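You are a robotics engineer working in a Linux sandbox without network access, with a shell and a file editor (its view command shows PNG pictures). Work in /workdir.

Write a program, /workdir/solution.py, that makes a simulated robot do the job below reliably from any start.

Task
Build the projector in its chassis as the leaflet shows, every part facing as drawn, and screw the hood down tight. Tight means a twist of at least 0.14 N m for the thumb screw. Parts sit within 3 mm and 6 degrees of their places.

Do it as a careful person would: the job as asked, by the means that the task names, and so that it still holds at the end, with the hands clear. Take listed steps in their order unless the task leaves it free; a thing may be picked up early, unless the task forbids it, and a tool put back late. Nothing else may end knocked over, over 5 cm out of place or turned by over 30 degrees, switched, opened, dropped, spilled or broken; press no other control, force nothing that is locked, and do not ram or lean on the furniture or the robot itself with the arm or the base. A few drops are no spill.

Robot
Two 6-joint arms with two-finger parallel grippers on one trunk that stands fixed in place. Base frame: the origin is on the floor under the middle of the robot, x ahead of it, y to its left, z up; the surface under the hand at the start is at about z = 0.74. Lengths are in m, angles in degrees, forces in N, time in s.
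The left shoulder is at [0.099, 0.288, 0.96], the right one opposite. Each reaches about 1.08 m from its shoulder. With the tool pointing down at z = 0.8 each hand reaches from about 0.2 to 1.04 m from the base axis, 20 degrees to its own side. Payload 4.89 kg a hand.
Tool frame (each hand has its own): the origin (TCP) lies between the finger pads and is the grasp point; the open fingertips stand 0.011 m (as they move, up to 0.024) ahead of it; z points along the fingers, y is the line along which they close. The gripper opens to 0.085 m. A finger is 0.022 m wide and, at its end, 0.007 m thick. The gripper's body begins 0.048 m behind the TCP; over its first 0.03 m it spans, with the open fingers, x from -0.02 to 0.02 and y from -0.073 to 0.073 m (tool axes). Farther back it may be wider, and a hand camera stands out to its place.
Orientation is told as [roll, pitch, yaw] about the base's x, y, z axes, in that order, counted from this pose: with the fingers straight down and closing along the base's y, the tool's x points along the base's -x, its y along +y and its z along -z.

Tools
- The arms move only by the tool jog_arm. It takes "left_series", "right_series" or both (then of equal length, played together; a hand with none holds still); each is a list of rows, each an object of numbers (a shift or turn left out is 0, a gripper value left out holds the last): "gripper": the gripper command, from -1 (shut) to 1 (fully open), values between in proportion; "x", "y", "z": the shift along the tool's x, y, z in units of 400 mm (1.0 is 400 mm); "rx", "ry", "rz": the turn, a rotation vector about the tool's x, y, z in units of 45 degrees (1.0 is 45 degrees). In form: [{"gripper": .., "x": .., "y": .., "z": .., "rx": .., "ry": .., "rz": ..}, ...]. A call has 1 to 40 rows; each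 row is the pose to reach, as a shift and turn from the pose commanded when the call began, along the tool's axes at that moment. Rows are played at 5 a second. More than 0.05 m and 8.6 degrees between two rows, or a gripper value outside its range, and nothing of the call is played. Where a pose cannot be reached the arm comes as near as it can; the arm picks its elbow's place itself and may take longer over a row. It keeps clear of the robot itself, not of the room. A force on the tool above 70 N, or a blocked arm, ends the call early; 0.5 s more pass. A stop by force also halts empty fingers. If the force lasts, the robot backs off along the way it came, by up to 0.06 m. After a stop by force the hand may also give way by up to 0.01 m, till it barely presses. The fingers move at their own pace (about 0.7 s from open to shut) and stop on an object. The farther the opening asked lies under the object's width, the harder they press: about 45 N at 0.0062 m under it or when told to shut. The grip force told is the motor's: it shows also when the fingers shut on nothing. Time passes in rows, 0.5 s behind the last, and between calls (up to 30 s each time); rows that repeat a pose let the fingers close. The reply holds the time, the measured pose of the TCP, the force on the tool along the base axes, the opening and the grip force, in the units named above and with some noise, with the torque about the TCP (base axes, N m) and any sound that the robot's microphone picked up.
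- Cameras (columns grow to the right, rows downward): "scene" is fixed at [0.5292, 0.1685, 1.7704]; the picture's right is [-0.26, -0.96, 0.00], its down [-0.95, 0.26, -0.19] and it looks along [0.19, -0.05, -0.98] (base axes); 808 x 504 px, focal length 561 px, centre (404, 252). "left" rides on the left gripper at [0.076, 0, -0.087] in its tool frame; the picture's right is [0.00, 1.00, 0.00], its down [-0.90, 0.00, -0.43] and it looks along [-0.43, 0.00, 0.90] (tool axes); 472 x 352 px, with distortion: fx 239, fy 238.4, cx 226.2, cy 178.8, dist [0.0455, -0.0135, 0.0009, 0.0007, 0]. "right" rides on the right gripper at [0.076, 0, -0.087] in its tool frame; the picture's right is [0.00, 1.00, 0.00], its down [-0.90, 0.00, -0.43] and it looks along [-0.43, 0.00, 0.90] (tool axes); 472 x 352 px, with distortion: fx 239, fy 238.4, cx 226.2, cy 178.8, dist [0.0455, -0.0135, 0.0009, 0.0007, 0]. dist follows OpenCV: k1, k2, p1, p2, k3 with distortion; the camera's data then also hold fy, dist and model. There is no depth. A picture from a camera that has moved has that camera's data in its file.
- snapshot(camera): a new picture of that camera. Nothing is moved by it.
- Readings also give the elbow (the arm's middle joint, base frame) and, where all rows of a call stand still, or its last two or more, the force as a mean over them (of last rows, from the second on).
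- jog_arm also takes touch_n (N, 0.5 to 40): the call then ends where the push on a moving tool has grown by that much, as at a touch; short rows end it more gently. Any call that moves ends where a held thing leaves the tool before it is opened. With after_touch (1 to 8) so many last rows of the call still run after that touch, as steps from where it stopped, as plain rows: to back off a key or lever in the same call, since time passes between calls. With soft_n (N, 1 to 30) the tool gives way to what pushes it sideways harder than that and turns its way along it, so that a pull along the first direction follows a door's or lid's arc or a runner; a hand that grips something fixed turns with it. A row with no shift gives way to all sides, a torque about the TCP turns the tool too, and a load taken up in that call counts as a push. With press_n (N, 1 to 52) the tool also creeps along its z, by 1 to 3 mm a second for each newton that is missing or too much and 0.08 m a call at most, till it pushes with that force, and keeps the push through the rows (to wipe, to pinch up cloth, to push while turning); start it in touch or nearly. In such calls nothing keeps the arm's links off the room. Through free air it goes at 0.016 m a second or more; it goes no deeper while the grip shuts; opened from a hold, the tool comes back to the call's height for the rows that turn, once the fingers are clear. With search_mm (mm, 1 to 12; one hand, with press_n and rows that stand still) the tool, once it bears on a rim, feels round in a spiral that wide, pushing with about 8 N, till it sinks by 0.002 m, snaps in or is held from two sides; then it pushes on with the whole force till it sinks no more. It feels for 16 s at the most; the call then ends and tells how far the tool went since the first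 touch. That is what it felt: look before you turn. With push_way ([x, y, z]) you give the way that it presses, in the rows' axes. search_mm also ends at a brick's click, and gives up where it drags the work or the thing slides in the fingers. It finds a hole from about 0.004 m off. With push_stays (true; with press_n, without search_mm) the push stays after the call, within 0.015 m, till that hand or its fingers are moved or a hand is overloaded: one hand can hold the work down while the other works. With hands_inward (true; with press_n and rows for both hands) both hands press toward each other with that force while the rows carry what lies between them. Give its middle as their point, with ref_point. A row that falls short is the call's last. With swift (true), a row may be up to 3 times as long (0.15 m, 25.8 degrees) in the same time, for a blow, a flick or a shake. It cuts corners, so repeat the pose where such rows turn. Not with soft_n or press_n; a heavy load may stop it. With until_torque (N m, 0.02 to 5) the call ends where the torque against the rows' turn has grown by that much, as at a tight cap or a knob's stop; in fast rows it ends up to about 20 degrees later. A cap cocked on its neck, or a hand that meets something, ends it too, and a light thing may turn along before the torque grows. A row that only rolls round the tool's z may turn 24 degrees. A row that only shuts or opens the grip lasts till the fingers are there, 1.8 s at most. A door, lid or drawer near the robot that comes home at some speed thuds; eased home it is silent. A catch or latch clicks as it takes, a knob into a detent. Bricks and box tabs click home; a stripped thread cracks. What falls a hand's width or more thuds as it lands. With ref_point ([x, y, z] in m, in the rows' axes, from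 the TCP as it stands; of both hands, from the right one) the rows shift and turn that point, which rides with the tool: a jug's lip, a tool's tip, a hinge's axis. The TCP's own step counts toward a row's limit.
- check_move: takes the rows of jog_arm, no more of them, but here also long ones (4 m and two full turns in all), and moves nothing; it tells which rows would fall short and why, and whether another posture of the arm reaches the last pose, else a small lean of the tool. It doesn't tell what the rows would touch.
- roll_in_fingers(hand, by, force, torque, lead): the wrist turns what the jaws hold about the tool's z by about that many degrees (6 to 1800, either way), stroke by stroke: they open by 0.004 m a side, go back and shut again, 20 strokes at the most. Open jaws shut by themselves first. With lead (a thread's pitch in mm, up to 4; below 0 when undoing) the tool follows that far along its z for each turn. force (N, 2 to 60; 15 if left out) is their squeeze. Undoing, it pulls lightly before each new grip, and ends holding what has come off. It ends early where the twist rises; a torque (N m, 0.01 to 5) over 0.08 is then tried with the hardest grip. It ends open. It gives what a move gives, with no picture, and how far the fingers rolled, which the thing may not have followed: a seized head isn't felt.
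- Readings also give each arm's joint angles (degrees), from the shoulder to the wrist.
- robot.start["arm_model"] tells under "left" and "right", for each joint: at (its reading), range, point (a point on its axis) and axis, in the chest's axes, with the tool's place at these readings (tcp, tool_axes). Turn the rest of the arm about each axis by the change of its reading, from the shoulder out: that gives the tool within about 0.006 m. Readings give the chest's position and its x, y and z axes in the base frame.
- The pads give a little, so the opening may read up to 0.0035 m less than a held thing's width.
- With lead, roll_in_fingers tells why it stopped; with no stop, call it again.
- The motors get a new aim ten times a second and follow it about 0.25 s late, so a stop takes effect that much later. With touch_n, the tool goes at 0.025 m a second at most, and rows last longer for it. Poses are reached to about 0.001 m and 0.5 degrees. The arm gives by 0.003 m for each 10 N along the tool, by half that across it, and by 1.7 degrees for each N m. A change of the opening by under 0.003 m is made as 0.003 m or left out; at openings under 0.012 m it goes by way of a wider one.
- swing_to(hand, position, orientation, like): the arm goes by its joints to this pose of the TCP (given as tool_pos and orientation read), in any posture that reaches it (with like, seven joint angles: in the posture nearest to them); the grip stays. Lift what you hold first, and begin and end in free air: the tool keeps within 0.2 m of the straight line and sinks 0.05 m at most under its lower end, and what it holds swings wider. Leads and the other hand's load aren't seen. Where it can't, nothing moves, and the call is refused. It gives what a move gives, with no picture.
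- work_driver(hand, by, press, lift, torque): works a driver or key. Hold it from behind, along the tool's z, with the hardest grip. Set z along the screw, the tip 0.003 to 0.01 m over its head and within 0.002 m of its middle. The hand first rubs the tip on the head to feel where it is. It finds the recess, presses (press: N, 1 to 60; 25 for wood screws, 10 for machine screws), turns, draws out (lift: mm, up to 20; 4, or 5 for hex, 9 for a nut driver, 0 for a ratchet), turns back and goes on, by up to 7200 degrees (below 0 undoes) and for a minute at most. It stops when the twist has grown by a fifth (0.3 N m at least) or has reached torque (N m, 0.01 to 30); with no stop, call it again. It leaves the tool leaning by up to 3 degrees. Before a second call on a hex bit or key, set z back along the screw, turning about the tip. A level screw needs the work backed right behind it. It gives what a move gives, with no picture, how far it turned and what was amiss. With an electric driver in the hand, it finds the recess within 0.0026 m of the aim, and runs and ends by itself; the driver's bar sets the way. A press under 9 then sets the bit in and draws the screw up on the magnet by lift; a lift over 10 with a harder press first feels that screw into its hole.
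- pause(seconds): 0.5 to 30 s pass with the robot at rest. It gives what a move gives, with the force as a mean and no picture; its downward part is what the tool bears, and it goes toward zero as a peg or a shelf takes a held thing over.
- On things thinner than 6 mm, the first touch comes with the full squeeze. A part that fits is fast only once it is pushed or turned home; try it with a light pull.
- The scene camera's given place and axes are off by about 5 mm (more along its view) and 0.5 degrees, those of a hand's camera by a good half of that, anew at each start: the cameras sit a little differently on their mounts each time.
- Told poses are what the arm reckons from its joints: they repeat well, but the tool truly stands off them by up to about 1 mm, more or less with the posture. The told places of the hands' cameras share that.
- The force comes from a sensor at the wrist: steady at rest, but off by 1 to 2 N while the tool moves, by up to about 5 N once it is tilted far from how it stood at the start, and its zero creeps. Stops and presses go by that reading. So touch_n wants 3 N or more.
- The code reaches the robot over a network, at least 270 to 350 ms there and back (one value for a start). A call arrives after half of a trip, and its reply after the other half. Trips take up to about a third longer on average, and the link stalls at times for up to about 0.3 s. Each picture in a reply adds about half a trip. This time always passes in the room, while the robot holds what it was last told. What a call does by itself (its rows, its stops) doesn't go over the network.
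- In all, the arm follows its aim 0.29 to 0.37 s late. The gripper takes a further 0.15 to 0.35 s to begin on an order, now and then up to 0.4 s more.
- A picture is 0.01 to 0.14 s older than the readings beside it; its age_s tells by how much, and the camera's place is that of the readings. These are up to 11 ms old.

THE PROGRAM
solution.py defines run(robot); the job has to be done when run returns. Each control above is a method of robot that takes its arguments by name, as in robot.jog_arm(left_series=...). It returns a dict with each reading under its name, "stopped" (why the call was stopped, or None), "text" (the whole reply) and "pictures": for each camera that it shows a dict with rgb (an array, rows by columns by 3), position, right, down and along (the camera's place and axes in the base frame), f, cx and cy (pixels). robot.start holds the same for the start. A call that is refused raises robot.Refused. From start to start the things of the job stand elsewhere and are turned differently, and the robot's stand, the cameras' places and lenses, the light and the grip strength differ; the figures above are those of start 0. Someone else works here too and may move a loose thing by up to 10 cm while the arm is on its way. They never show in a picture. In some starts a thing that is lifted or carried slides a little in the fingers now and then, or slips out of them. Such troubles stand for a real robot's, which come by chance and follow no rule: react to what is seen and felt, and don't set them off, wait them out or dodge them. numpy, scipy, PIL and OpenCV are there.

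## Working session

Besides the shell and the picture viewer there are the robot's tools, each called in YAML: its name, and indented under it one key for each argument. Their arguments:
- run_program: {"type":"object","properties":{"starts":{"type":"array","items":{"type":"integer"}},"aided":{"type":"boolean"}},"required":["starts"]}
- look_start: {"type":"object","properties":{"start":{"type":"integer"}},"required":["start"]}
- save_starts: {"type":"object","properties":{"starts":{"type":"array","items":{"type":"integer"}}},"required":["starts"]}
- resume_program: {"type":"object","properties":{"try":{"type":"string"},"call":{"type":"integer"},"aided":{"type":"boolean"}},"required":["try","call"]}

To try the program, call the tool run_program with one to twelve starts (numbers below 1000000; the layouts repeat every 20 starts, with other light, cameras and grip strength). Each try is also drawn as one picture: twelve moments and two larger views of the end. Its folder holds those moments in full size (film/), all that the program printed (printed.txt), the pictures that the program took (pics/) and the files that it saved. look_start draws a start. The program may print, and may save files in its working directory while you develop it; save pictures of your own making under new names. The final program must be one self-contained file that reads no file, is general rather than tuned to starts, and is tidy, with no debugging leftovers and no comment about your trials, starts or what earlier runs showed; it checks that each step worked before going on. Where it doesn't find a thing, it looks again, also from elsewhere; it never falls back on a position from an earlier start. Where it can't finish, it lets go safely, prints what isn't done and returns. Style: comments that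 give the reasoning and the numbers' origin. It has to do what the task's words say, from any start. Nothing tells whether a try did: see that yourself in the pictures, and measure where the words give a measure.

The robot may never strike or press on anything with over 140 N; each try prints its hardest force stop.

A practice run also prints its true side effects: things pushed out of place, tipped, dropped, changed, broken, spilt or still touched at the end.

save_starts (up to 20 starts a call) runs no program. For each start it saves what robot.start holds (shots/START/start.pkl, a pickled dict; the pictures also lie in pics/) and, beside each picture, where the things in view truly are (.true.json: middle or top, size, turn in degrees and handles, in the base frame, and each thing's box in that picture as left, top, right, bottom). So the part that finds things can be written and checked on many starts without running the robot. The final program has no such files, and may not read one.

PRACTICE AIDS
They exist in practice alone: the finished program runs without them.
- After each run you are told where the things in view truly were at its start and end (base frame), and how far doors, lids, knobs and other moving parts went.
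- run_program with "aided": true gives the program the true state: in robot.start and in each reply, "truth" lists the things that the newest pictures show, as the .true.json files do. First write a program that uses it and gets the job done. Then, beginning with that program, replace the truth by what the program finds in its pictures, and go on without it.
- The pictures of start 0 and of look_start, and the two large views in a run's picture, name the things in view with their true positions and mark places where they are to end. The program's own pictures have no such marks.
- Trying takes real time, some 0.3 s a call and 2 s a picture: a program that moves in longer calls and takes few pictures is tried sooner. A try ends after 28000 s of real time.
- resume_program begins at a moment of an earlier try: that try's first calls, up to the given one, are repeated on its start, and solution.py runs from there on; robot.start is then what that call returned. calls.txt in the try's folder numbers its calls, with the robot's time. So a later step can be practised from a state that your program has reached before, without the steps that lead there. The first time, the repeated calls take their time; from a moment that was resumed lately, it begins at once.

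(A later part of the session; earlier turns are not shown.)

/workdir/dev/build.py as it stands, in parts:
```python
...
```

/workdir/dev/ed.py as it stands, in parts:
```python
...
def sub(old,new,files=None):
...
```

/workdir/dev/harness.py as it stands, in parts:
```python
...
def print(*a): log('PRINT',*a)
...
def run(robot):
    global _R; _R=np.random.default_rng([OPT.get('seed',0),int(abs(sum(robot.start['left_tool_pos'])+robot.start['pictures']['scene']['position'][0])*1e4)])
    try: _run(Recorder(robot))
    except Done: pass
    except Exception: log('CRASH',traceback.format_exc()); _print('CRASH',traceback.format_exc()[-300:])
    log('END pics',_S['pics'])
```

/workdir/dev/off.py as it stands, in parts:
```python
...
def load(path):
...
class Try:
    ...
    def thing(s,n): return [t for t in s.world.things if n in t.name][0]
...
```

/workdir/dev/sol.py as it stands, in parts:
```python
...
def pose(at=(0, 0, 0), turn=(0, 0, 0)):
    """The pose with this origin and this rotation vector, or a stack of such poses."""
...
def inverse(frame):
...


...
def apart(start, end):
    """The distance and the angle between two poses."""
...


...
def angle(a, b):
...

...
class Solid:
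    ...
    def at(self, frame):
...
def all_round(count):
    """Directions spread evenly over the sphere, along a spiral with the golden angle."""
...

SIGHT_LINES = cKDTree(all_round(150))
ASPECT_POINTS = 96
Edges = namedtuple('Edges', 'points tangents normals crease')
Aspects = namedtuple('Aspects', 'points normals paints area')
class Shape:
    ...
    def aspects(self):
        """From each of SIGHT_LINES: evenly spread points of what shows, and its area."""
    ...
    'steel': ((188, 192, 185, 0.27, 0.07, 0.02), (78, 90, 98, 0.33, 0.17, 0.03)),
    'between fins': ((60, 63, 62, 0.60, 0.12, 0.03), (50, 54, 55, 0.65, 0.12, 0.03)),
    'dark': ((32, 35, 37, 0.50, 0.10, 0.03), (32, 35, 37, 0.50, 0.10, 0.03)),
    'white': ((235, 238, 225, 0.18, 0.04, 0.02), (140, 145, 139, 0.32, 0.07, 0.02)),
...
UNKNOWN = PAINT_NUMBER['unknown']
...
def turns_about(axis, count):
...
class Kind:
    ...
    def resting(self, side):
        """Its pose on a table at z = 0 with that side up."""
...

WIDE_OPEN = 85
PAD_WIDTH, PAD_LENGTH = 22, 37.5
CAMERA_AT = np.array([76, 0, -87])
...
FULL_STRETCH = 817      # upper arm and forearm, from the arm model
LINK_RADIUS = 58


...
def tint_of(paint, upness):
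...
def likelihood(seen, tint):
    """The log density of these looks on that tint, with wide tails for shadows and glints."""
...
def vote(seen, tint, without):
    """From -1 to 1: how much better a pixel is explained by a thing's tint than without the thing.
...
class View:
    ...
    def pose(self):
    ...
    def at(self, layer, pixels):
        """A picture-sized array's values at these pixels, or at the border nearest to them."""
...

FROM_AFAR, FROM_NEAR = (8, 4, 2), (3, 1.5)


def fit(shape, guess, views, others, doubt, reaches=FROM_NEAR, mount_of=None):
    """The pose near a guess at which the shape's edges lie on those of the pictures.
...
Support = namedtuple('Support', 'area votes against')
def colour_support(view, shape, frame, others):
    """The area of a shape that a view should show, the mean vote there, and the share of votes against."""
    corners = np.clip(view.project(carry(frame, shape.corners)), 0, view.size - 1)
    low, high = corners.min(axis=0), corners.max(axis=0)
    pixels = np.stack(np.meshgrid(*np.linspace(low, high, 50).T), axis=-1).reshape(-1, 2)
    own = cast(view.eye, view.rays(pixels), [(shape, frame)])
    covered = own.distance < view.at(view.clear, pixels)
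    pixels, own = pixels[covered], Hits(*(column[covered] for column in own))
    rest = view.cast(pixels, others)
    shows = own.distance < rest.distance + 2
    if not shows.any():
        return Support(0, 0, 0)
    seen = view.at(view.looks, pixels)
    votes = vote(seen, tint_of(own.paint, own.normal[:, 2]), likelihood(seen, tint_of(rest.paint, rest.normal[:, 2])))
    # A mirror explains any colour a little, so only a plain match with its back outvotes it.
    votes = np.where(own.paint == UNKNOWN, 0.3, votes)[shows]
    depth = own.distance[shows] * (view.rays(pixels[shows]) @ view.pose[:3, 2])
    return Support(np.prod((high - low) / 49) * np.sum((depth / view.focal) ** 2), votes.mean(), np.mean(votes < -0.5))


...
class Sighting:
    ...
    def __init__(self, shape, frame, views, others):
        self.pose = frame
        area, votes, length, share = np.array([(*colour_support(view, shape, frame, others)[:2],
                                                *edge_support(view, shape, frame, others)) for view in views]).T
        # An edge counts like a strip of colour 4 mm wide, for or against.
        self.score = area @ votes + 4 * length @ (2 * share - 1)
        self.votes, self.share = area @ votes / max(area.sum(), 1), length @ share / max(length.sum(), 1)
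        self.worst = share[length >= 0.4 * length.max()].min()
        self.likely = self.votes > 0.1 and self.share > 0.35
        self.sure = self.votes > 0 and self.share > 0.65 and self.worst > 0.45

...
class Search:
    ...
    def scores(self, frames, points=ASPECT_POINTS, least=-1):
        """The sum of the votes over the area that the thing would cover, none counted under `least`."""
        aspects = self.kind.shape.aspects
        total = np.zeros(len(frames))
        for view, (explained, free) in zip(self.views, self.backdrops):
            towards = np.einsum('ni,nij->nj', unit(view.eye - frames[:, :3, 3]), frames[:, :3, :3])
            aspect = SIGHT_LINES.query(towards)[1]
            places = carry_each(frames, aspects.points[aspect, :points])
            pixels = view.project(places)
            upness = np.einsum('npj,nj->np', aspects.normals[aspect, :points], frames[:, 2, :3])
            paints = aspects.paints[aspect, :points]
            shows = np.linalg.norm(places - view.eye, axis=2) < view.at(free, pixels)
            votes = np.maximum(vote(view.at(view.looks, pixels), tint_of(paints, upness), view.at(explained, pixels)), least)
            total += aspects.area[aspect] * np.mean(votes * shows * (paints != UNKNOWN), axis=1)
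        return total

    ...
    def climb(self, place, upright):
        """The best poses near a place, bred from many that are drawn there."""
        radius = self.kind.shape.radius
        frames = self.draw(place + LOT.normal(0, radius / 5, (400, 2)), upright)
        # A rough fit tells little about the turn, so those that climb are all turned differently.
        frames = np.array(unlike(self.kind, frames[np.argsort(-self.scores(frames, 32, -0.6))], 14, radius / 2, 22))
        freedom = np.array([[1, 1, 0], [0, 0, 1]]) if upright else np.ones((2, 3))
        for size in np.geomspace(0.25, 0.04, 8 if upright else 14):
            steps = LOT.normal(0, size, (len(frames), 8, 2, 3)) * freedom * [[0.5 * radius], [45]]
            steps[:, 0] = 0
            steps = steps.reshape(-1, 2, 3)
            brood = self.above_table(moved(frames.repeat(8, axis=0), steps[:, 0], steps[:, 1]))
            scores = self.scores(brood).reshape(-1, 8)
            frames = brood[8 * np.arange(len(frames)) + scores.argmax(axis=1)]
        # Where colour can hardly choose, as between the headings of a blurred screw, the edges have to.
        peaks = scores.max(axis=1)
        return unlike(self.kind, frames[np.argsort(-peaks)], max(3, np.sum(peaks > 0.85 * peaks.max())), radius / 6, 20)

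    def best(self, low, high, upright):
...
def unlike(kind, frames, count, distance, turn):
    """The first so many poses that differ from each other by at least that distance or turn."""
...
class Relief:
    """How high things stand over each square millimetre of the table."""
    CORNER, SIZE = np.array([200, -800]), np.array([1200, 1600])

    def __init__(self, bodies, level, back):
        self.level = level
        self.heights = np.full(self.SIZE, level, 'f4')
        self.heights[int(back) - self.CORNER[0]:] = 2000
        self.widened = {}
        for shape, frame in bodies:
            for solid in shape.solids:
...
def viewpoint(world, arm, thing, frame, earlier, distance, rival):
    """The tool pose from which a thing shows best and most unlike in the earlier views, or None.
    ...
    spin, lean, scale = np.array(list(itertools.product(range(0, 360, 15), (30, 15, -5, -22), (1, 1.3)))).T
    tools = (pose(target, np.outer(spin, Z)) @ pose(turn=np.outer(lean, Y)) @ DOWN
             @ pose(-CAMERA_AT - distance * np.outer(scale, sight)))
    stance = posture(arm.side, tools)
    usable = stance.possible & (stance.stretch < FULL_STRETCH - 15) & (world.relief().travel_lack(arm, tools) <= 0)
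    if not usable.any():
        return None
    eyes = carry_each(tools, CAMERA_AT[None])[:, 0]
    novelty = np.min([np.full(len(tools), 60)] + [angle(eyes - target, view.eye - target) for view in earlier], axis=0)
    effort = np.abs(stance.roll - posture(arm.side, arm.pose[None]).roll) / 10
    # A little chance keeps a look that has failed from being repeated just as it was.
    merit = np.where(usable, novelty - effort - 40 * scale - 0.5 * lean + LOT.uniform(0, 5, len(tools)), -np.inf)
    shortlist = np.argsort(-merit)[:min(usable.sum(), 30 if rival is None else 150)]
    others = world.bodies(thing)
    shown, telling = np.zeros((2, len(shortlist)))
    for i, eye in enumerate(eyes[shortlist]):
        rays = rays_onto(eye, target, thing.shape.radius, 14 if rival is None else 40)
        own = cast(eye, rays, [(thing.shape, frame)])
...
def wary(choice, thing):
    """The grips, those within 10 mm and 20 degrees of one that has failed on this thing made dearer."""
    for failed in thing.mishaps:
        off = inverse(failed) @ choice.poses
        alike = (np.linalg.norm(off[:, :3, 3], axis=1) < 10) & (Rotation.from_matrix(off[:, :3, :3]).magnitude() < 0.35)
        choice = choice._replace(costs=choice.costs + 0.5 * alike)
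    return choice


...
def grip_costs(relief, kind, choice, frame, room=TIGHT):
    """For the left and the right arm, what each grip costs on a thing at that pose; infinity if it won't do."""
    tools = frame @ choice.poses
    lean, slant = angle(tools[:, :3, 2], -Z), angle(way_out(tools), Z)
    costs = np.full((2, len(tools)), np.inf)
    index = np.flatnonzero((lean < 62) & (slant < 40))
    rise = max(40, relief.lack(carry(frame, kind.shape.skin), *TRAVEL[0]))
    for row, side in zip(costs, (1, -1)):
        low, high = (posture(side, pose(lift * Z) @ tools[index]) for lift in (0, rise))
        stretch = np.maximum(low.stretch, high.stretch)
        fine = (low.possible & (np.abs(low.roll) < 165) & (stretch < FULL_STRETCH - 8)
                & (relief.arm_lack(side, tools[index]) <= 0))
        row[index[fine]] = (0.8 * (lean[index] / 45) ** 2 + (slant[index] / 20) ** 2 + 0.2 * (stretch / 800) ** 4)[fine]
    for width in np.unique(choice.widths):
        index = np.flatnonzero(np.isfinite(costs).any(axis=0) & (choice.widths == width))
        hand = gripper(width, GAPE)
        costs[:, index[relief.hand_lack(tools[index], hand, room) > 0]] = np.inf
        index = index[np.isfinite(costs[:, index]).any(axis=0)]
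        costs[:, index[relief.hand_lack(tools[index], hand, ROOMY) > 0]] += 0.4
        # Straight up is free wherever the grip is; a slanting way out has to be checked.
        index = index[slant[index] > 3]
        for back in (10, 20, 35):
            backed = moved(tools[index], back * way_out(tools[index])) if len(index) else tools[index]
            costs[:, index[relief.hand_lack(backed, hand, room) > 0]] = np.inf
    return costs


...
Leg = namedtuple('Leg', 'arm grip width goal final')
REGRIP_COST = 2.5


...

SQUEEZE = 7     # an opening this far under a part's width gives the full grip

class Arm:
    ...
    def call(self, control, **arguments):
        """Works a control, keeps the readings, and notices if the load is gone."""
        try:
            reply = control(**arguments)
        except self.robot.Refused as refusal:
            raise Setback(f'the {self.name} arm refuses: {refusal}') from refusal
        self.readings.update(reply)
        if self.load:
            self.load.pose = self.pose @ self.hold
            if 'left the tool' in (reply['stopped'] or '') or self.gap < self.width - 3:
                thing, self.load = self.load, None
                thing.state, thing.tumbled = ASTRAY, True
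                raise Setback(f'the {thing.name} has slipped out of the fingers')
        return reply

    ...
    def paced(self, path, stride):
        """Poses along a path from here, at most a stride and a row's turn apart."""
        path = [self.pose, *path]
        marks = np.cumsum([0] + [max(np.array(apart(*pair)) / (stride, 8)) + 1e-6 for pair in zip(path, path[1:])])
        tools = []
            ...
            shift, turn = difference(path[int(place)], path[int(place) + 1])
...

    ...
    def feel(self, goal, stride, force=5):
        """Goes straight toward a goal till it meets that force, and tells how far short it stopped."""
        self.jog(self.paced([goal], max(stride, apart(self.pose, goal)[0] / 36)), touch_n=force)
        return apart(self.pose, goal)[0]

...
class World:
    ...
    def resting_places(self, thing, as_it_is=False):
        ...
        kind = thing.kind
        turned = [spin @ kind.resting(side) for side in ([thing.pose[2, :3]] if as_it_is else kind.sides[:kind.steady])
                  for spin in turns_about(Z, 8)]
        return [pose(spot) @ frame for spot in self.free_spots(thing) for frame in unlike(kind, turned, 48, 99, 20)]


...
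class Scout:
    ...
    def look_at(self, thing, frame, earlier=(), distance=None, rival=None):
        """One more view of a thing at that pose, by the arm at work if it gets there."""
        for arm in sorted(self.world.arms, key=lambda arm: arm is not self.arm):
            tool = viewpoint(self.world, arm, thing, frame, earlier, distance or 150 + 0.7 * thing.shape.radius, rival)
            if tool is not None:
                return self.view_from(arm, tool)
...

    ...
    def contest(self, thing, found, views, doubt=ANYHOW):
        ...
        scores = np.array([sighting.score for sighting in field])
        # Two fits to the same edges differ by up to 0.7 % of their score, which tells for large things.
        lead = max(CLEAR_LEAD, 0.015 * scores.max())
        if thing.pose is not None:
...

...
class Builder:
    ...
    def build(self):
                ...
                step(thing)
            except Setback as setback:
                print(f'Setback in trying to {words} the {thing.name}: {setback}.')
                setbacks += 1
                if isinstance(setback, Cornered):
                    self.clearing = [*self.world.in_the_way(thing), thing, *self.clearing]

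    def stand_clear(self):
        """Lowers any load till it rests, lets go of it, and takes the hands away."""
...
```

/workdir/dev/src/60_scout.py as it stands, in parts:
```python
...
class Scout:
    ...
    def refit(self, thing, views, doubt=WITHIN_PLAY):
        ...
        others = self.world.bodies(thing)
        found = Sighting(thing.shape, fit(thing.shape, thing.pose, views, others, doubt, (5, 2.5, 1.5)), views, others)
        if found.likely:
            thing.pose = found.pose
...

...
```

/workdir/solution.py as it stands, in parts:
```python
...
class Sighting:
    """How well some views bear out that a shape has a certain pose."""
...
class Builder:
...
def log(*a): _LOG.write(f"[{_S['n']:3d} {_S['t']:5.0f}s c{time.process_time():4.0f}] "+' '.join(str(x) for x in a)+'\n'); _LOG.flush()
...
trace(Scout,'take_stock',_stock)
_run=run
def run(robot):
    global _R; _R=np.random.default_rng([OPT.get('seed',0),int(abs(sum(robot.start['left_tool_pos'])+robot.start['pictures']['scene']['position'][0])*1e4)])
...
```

View /workdir/dev/out/m0.png

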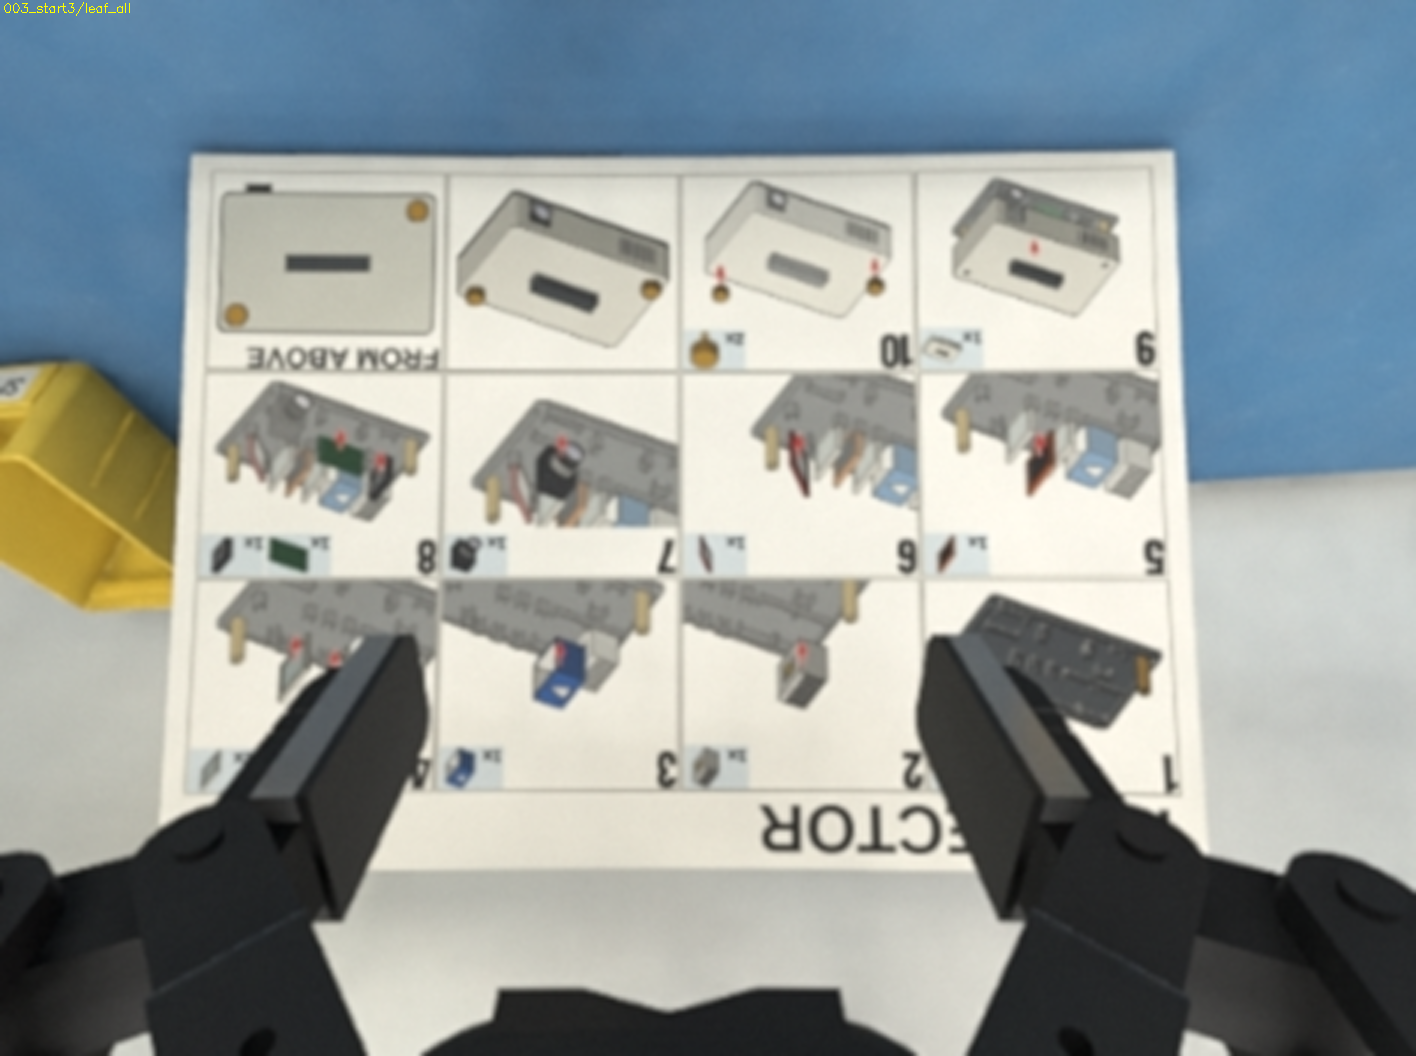

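View /workdir/dev/out/m1.png

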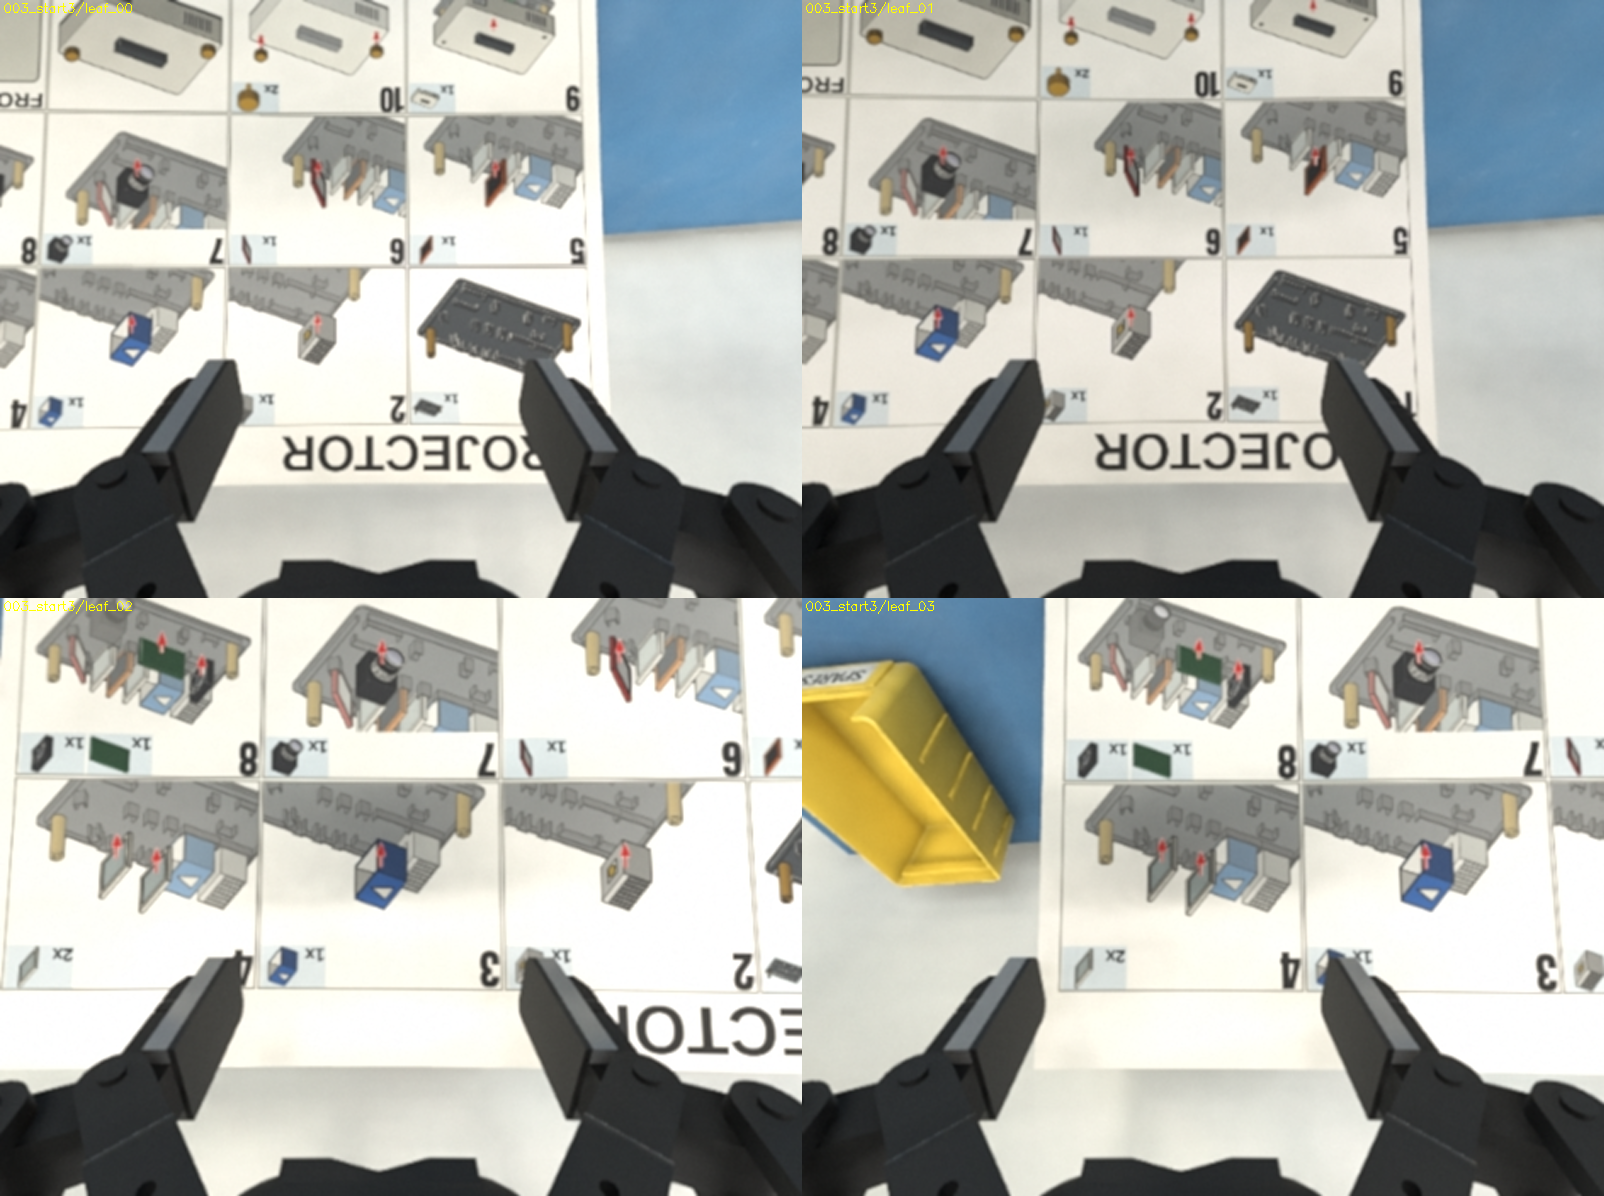

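View /workdir/dev/out/m2.png

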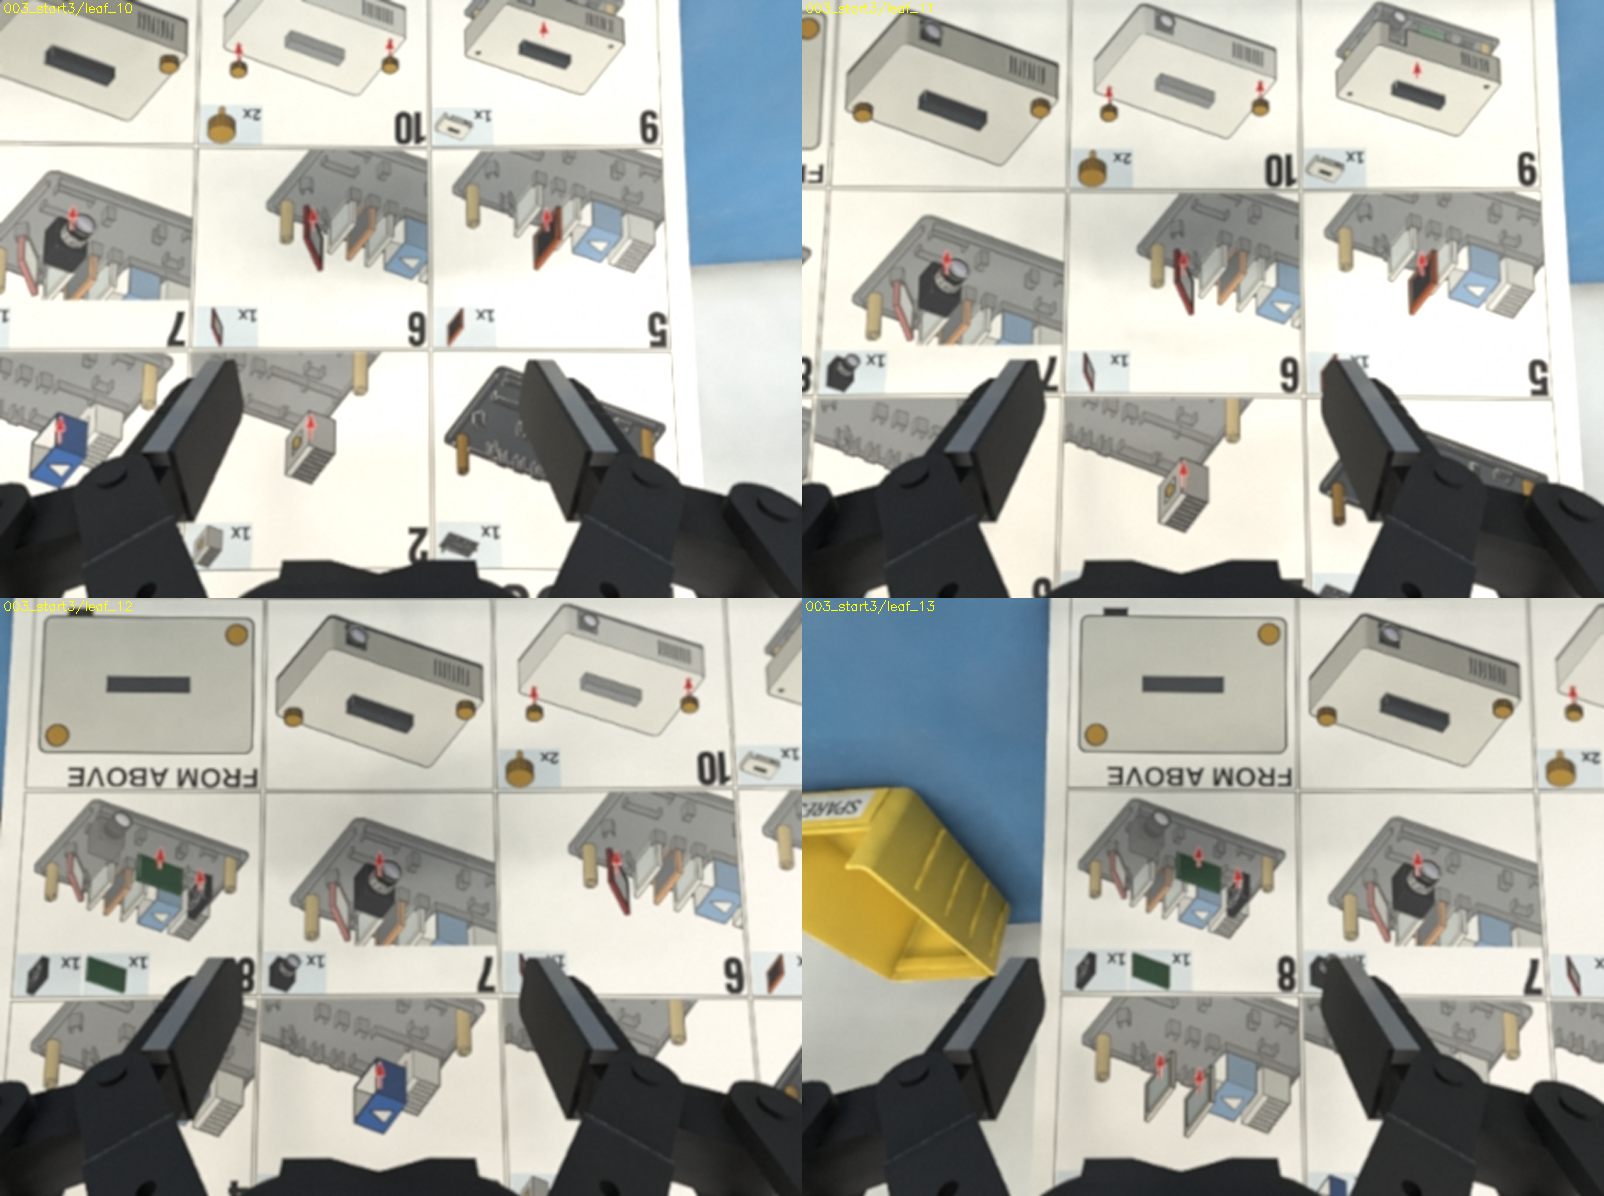

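```bash
cd /workdir; python - <<'E'
import pickle,cv2,numpy as np
def c(f,x0,y0,x1,y1,s=5):
    im=pickle.load(open(f'runs/003_start3/{f}.pkl','rb'))['rgb'][...,::-1][y0:y1,x0:x1][::-1,::-1]
    return cv2.resize(np.ascontiguousarray(im),None,fx=s,fy=s,interpolation=cv2.INTER_CUBIC)
a=c('leaf_02',0,105,150,225); b=c('leaf_02',150,105,300,225); d=c('leaf_12',0,112,150,232); e=c('leaf_12',150,112,300,232)
cv2.imwrite('dev/out/m.png',np.vstack([np.hstack([b,a]),np.hstack([e,d])]))
E
```

```text
(no output)
```

View /workdir/dev/out/m.png

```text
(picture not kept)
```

```bash
cd /workdir/dev; awk 'length>118 {print FILENAME": "FNR": "length}' src/*.py; python -m pyflakes sol.py 2>&1 | head; python - <<'E'
import re,ast,collections
s=open('sol.py').read(); t=ast.parse(s)
names=collections.Counter()
for n in ast.walk(t):
    if isinstance(n,ast.Name) and isinstance(n.ctx,ast.Load): names[n.id]+=1
    if isinstance(n,ast.Attribute) and isinstance(n.ctx,ast.Load): names[n.attr]+=1
for n in ast.walk(t):
    if isinstance(n,(ast.FunctionDef,ast.ClassDef)) and not names[n.name] and not n.name.startswith('__'): print('unused def',n.name)
    if isinstance(n,ast.Name) and isinstance(n.ctx,ast.Store) and not names[n.id] and n.id!='_': print('unused name',n.id,n.lineno)
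    if isinstance(n,ast.Attribute) and isinstance(n.ctx,ast.Store) and not names[n.attr]: print('unused attr',n.attr,n.lineno)
    if isinstance(n,ast.FunctionDef):
        used={m.id for m in ast.walk(n) if isinstance(m,ast.Name) and isinstance(m.ctx,ast.Load)}
        for a in n.args.args+n.args.kwonlyargs:
            if a.arg not in used and a.arg!='self': print('unused arg',n.name,a.arg)
        for m in ast.walk(n):
            if isinstance(m,ast.Name) and isinstance(m.ctx,ast.Store) and m.id not in used and m.id!='_': print('unused local',n.name,m.id)
import sol
for p in sol.PAINTS:
    if s.count(f"'{p}'")<2: print('unused paint',p)
import scipy,numpy; print(scipy.__version__,numpy.__version__)
try: print(sol.pose(numpy.zeros((0,3))).shape)
except Exception as e: print('ERR',e)
E
cat ed.py
```

```text
src/30_vision.py: 223: 119
src/30_vision.py: 285: 125
src/30_vision.py: 322: 120
src/40_space.py: 137: 119
src/40_space.py: 230: 120
src/40_space.py: 253: 120
src/50_arm.py: 205: 119
src/60_scout.py: 58: 119
src/60_scout.py: 193: 119
python3.13: No module named pyflakes
unused def run
unused paint between fins
1.16.1 2.3.5
(0, 4, 4)
"""from ed import sub: exact, unique replacement in dev/src."""
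import glob
def sub(old,new,files=None):
    hits=[f for f in sorted(glob.glob(files or '/workdir/dev/src/*.py')) if old in open(f).read()]
    assert len(hits)==1 and open(hits[0]).read().count(old)==1,(hits,old[:80])
    s=open(hits[0]).read().replace(old,new); open(hits[0],'w').write(s)
def between(a,b,new,files=None):
    hits=[f for f in sorted(glob.glob(files or '/workdir/dev/src/*.py')) if a in open(f).read()]
    assert len(hits)==1 and open(hits[0]).read().count(a)==1,(hits,a[:80])
    s=open(hits[0]).read(); i=s.index(a); j=s.index(b,i+1) if b else len(s); open(hits[0],'w').write(s[:i]+new+s[j:])
H='/workdir/dev/harness.py'
```

```bash
cd /workdir/dev; cp -r src out/src_ctx6_start; python - <<'E'
from ed import *
sub("    'between fins': ((60, 63, 62, 0.60, 0.12, 0.03), (50, 54, 55, 0.65, 0.12, 0.03)),\n","")
sub("""SIGHT_LINES = cKDTree(all_round(150))
ASPECT_POINTS = 96
""","""SIGHT_LINES = cKDTree(all_round(150))   # about 17 degrees apart, over which a thing's looks change little
ASPECT_POINTS = 96                      # on a part, one for each patch of about 5 x 5
""")
sub("""WIDE_OPEN = 85
PAD_WIDTH""","""# The opening, the pads' width and the camera's place are those of the robot's description. The other
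# sizes of the hand were measured in pictures that one hand's camera takes of the other.
WIDE_OPEN = 85
PAD_WIDTH""")
sub("LINK_RADIUS = 58\n","LINK_RADIUS = 58        # enough to take in the wrist's joint housings\n")
sub("""FROM_AFAR, FROM_NEAR = (8, 4, 2), (3, 1.5)
""","""# How many pixels off an edge is sought, round by round: after a guess by colour, and after an earlier fit.
FROM_AFAR, FROM_NEAR = (8, 4, 2), (3, 1.5)
""")
sub("""        self.likely = self.votes > 0.1""","""        # By chance about a third of the edges find a match; in the right pose only shade and glints hide some.
        self.likely = self.votes > 0.1""")
sub("""    votes = vote(seen, tint_of(own.paint, own.normal[:, 2]), likelihood(seen, tint_of(rest.paint, rest.normal[:, 2])))
""","""    without = likelihood(seen, tint_of(rest.paint, rest.normal[:, 2]))
    votes = vote(seen, tint_of(own.paint, own.normal[:, 2]), without)
""")
sub("""    return Support(np.prod((high - low) / 49) * np.sum((depth / view.focal) ** 2), votes.mean(), np.mean(votes < -0.5))
""","""    area = np.prod((high - low) / 49) * np.sum((depth / view.focal) ** 2)
    return Support(area, votes.mean(), np.mean(votes < -0.5))
""")
sub("""            votes = np.maximum(vote(view.at(view.looks, pixels), tint_of(paints, upness), view.at(explained, pixels)), least)
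            total += aspects.area[aspect] * np.mean(votes * shows * (paints != UNKNOWN), axis=1)
""","""            votes = vote(view.at(view.looks, pixels), tint_of(paints, upness), view.at(explained, pixels))
            total += aspects.area[aspect] * np.mean(np.maximum(votes, least) * shows * (paints != UNKNOWN), axis=1)
""")
sub("""        return unlike(self.kind, frames[np.argsort(-peaks)], max(3, np.sum(peaks > 0.85 * peaks.max())), radius / 6, 20)
""","""        count = max(3, np.sum(peaks > 0.85 * peaks.max()))
        return unlike(self.kind, frames[np.argsort(-peaks)], count, radius / 6, 20)
""")
sub("""    \"\"\"How high things stand over each square millimetre of the table.\"\"\"
""","""    \"\"\"How high things stand over each square millimetre of the table, as far as the hands go.\"\"\"
""")
sub("""    novelty = np.min([np.full(len(tools), 60)] + [angle(eyes - target, view.eye - target) for view in earlier], axis=0)
""","""    # Merit is counted in degrees from the earlier views; over 60 tell no more about the depth.
    novelty = np.full(len(tools), 60.0)
    for view in earlier:
        novelty = np.minimum(novelty, angle(eyes - target, view.eye - target))
""")
sub("""        off = inverse(failed) @ choice.poses
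        alike = (np.linalg.norm(off[:, :3, 3], axis=1) < 10) & (Rotation.from_matrix(off[:, :3, :3]).magnitude() < 0.35)
""","""        off = inverse(failed) @ choice.poses
        turn = np.degrees(Rotation.from_matrix(off[:, :3, :3]).magnitude())
        alike = (np.linalg.norm(off[:, :3, 3], axis=1) < 10) & (turn < 20)
""")
sub("""    index = np.flatnonzero((lean < 62) & (slant < 40))
""","""    # A lying screw is stood up by leans of 30 and 60 degrees; with more, the wrist comes too near the table.
    index = np.flatnonzero((lean < 62) & (slant < 40))
    awkward = 0.8 * (lean[index] / 45) ** 2 + (slant[index] / 20) ** 2
""")
sub("""        row[index[fine]] = (0.8 * (lean[index] / 45) ** 2 + (slant[index] / 20) ** 2 + 0.2 * (stretch / 800) ** 4)[fine]
""","""        row[index[fine]] = (awkward + 0.2 * (stretch / 800) ** 4)[fine]
""")
sub("REGRIP_COST = 2.5\n","REGRIP_COST = 2.5   # more than the steepest lean costs, as each new grip is a new risk\n")
sub("SQUEEZE = 7     # an opening this far under a part's width gives the full grip","SQUEEZE = 7     # the robot's description gives the full grip from 6.2 under a part's width on")
sub("""        turned = [spin @ kind.resting(side) for side in ([thing.pose[2, :3]] if as_it_is else kind.sides[:kind.steady])
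                  for spin in turns_about(Z, 8)]
""","""        sides = [thing.pose[2, :3]] if as_it_is else kind.sides[:kind.steady]
        turned = [spin @ kind.resting(side) for side in sides for spin in turns_about(Z, 8)]
""")
sub("""        for arm in sorted(self.world.arms, key=lambda arm: arm is not self.arm):
            tool = viewpoint(self.world, arm, thing, frame, earlier, distance or 150 + 0.7 * thing.shape.radius, rival)
""","""        # The fingers end some 120 from the camera, so it can come little nearer than this.
        distance = distance or 150 + 0.7 * thing.shape.radius
        for arm in sorted(self.world.arms, key=lambda arm: arm is not self.arm):
            tool = viewpoint(self.world, arm, thing, frame, earlier, distance, rival)
""")
sub("""        \"\"\"Poses along a path from here, at most a stride and a row's turn apart.\"\"\"
""","""        \"\"\"Poses along a path from here, at most a stride and 8 degrees apart (a row may turn by 8.6).\"\"\"
""")
sub("""            if 'left the tool' in""","""            # The pads' give is in the width already, so an opening well under it means empty fingers.
            if 'left the tool' in""")
sub("""        \"\"\"Goes straight toward a goal till it meets that force, and tells how far short it stopped.\"\"\"
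""","""        \"\"\"Goes straight toward a goal till it meets that force, and tells how far short it stopped.\"\"\"
        # The force reads up to 2 N off in motion, and a call has 40 rows at most.
""")
sub("""    except Setback as setback:
        print(f'Giving up: {setback}.')
    finally:
        builder.stand_clear()
""","""    except Exception as trouble:    # whatever it is, the hands still have to come clear
        print(f'Giving up: {trouble}.')
    builder.stand_clear()
""")
sub("""        # Two fits to the same edges differ by up to 0.7 % of their score, which tells for large things.
""","""        # Grain alone changes a score by up to 1 %, which tells for large things.
""")
sub("    except Done: pass\n","    except Done: pass\n",H)
E
grep -n "Giving up" -B6 -A5 src/70_builder.py; python build.py; awk 'length>118 {print FILENAME": "FNR": "length}' src/*.py; grep -n "#" sol.py | grep -iE "run|trial|start|earlier|was |were " 
```

```text
243-
244-def run(robot):
245-    builder = Builder(robot)
246-    try:
247-        builder.build()
248-    except Exception as trouble:    # whatever it is, the hands still have to come clear
249:        print(f'Giving up: {trouble}.')
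250-    builder.stand_clear()
251-    left = [f'{words} the {thing.name}' for words, _, thing in builder.unfinished()]
252-    print(f'Not done: {", ".join(left)}.' if left else 'The projector is built and its hood is screwed down tight.')
1950 lines
src/60_scout.py: 195: 119
278:# All sizes below were measured in close pictures and agree with the gripper's readings.
443:        self.pose = None        # where it was last known to be, in the base frame
448:        self.asides = 0         # how often it was to be moved aside
457:# sizes of the hand were measured in pictures that one hand's camera takes of the other.
514:    # The last joint ends at 175 degrees; an arm drawn in too far would meet itself or the trunk.
686:# How many pixels off an edge is sought, round by round: after a guess by colour, and after an earlier fit.
1016:    # Merit is counted in degrees from the earlier views; over 60 tell no more about the depth.
1237:        self.width = None       # and the opening with which it was gripped
1584:            # Views that were aimed beside the thing are too poor to settle its pose.
```

```bash
cd /workdir/dev; python - <<'E'
from ed import *
if '_build' not in open(H).read():
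    sub("_run=run\n","""def _build(self,f=Builder.build):
    try: f(self)
    except Setback: raise
    except Exception: log('CRASH',traceback.format_exc()); raise
Builder.build=_build
_run=run
""",H)
if 'frame = fit(thing.shape, thing.pose, views, others, doubt, (5' not in open('src/60_scout.py').read():
    sub("""        found = Sighting(thing.shape, fit(thing.shape, thing.pose, views, others, doubt, (5, 2.5, 1.5)), views, others)
""","""        frame = fit(thing.shape, thing.pose, views, others, doubt, (5, 2.5, 1.5))
        found = Sighting(thing.shape, frame, views, others)
""")
E
grep -h "^OPT" ../runs/01[5689]_start*/solution.py | uniq; python build.py dev drop=0.45 maxdrops=3 seed=5 "only=['screw']"; df -h /workdir | tail -1
```

```text
OPT=dict(drop=0.3,maxdrops=3,seed=1)
OPT=dict(drop=0.6,maxdrops=4,seed=2,only=['fresnel','panel','mirror','board','screw'])
OPT=dict(drop=0.22,maxdrops=3,seed=18)
OPT=dict(drop=0.5,maxdrops=3,seed=19,only=['hood','panel','board','unit','screw'])
2062 lines
/dev/vda        252G  6.9G   75G   9% /
```

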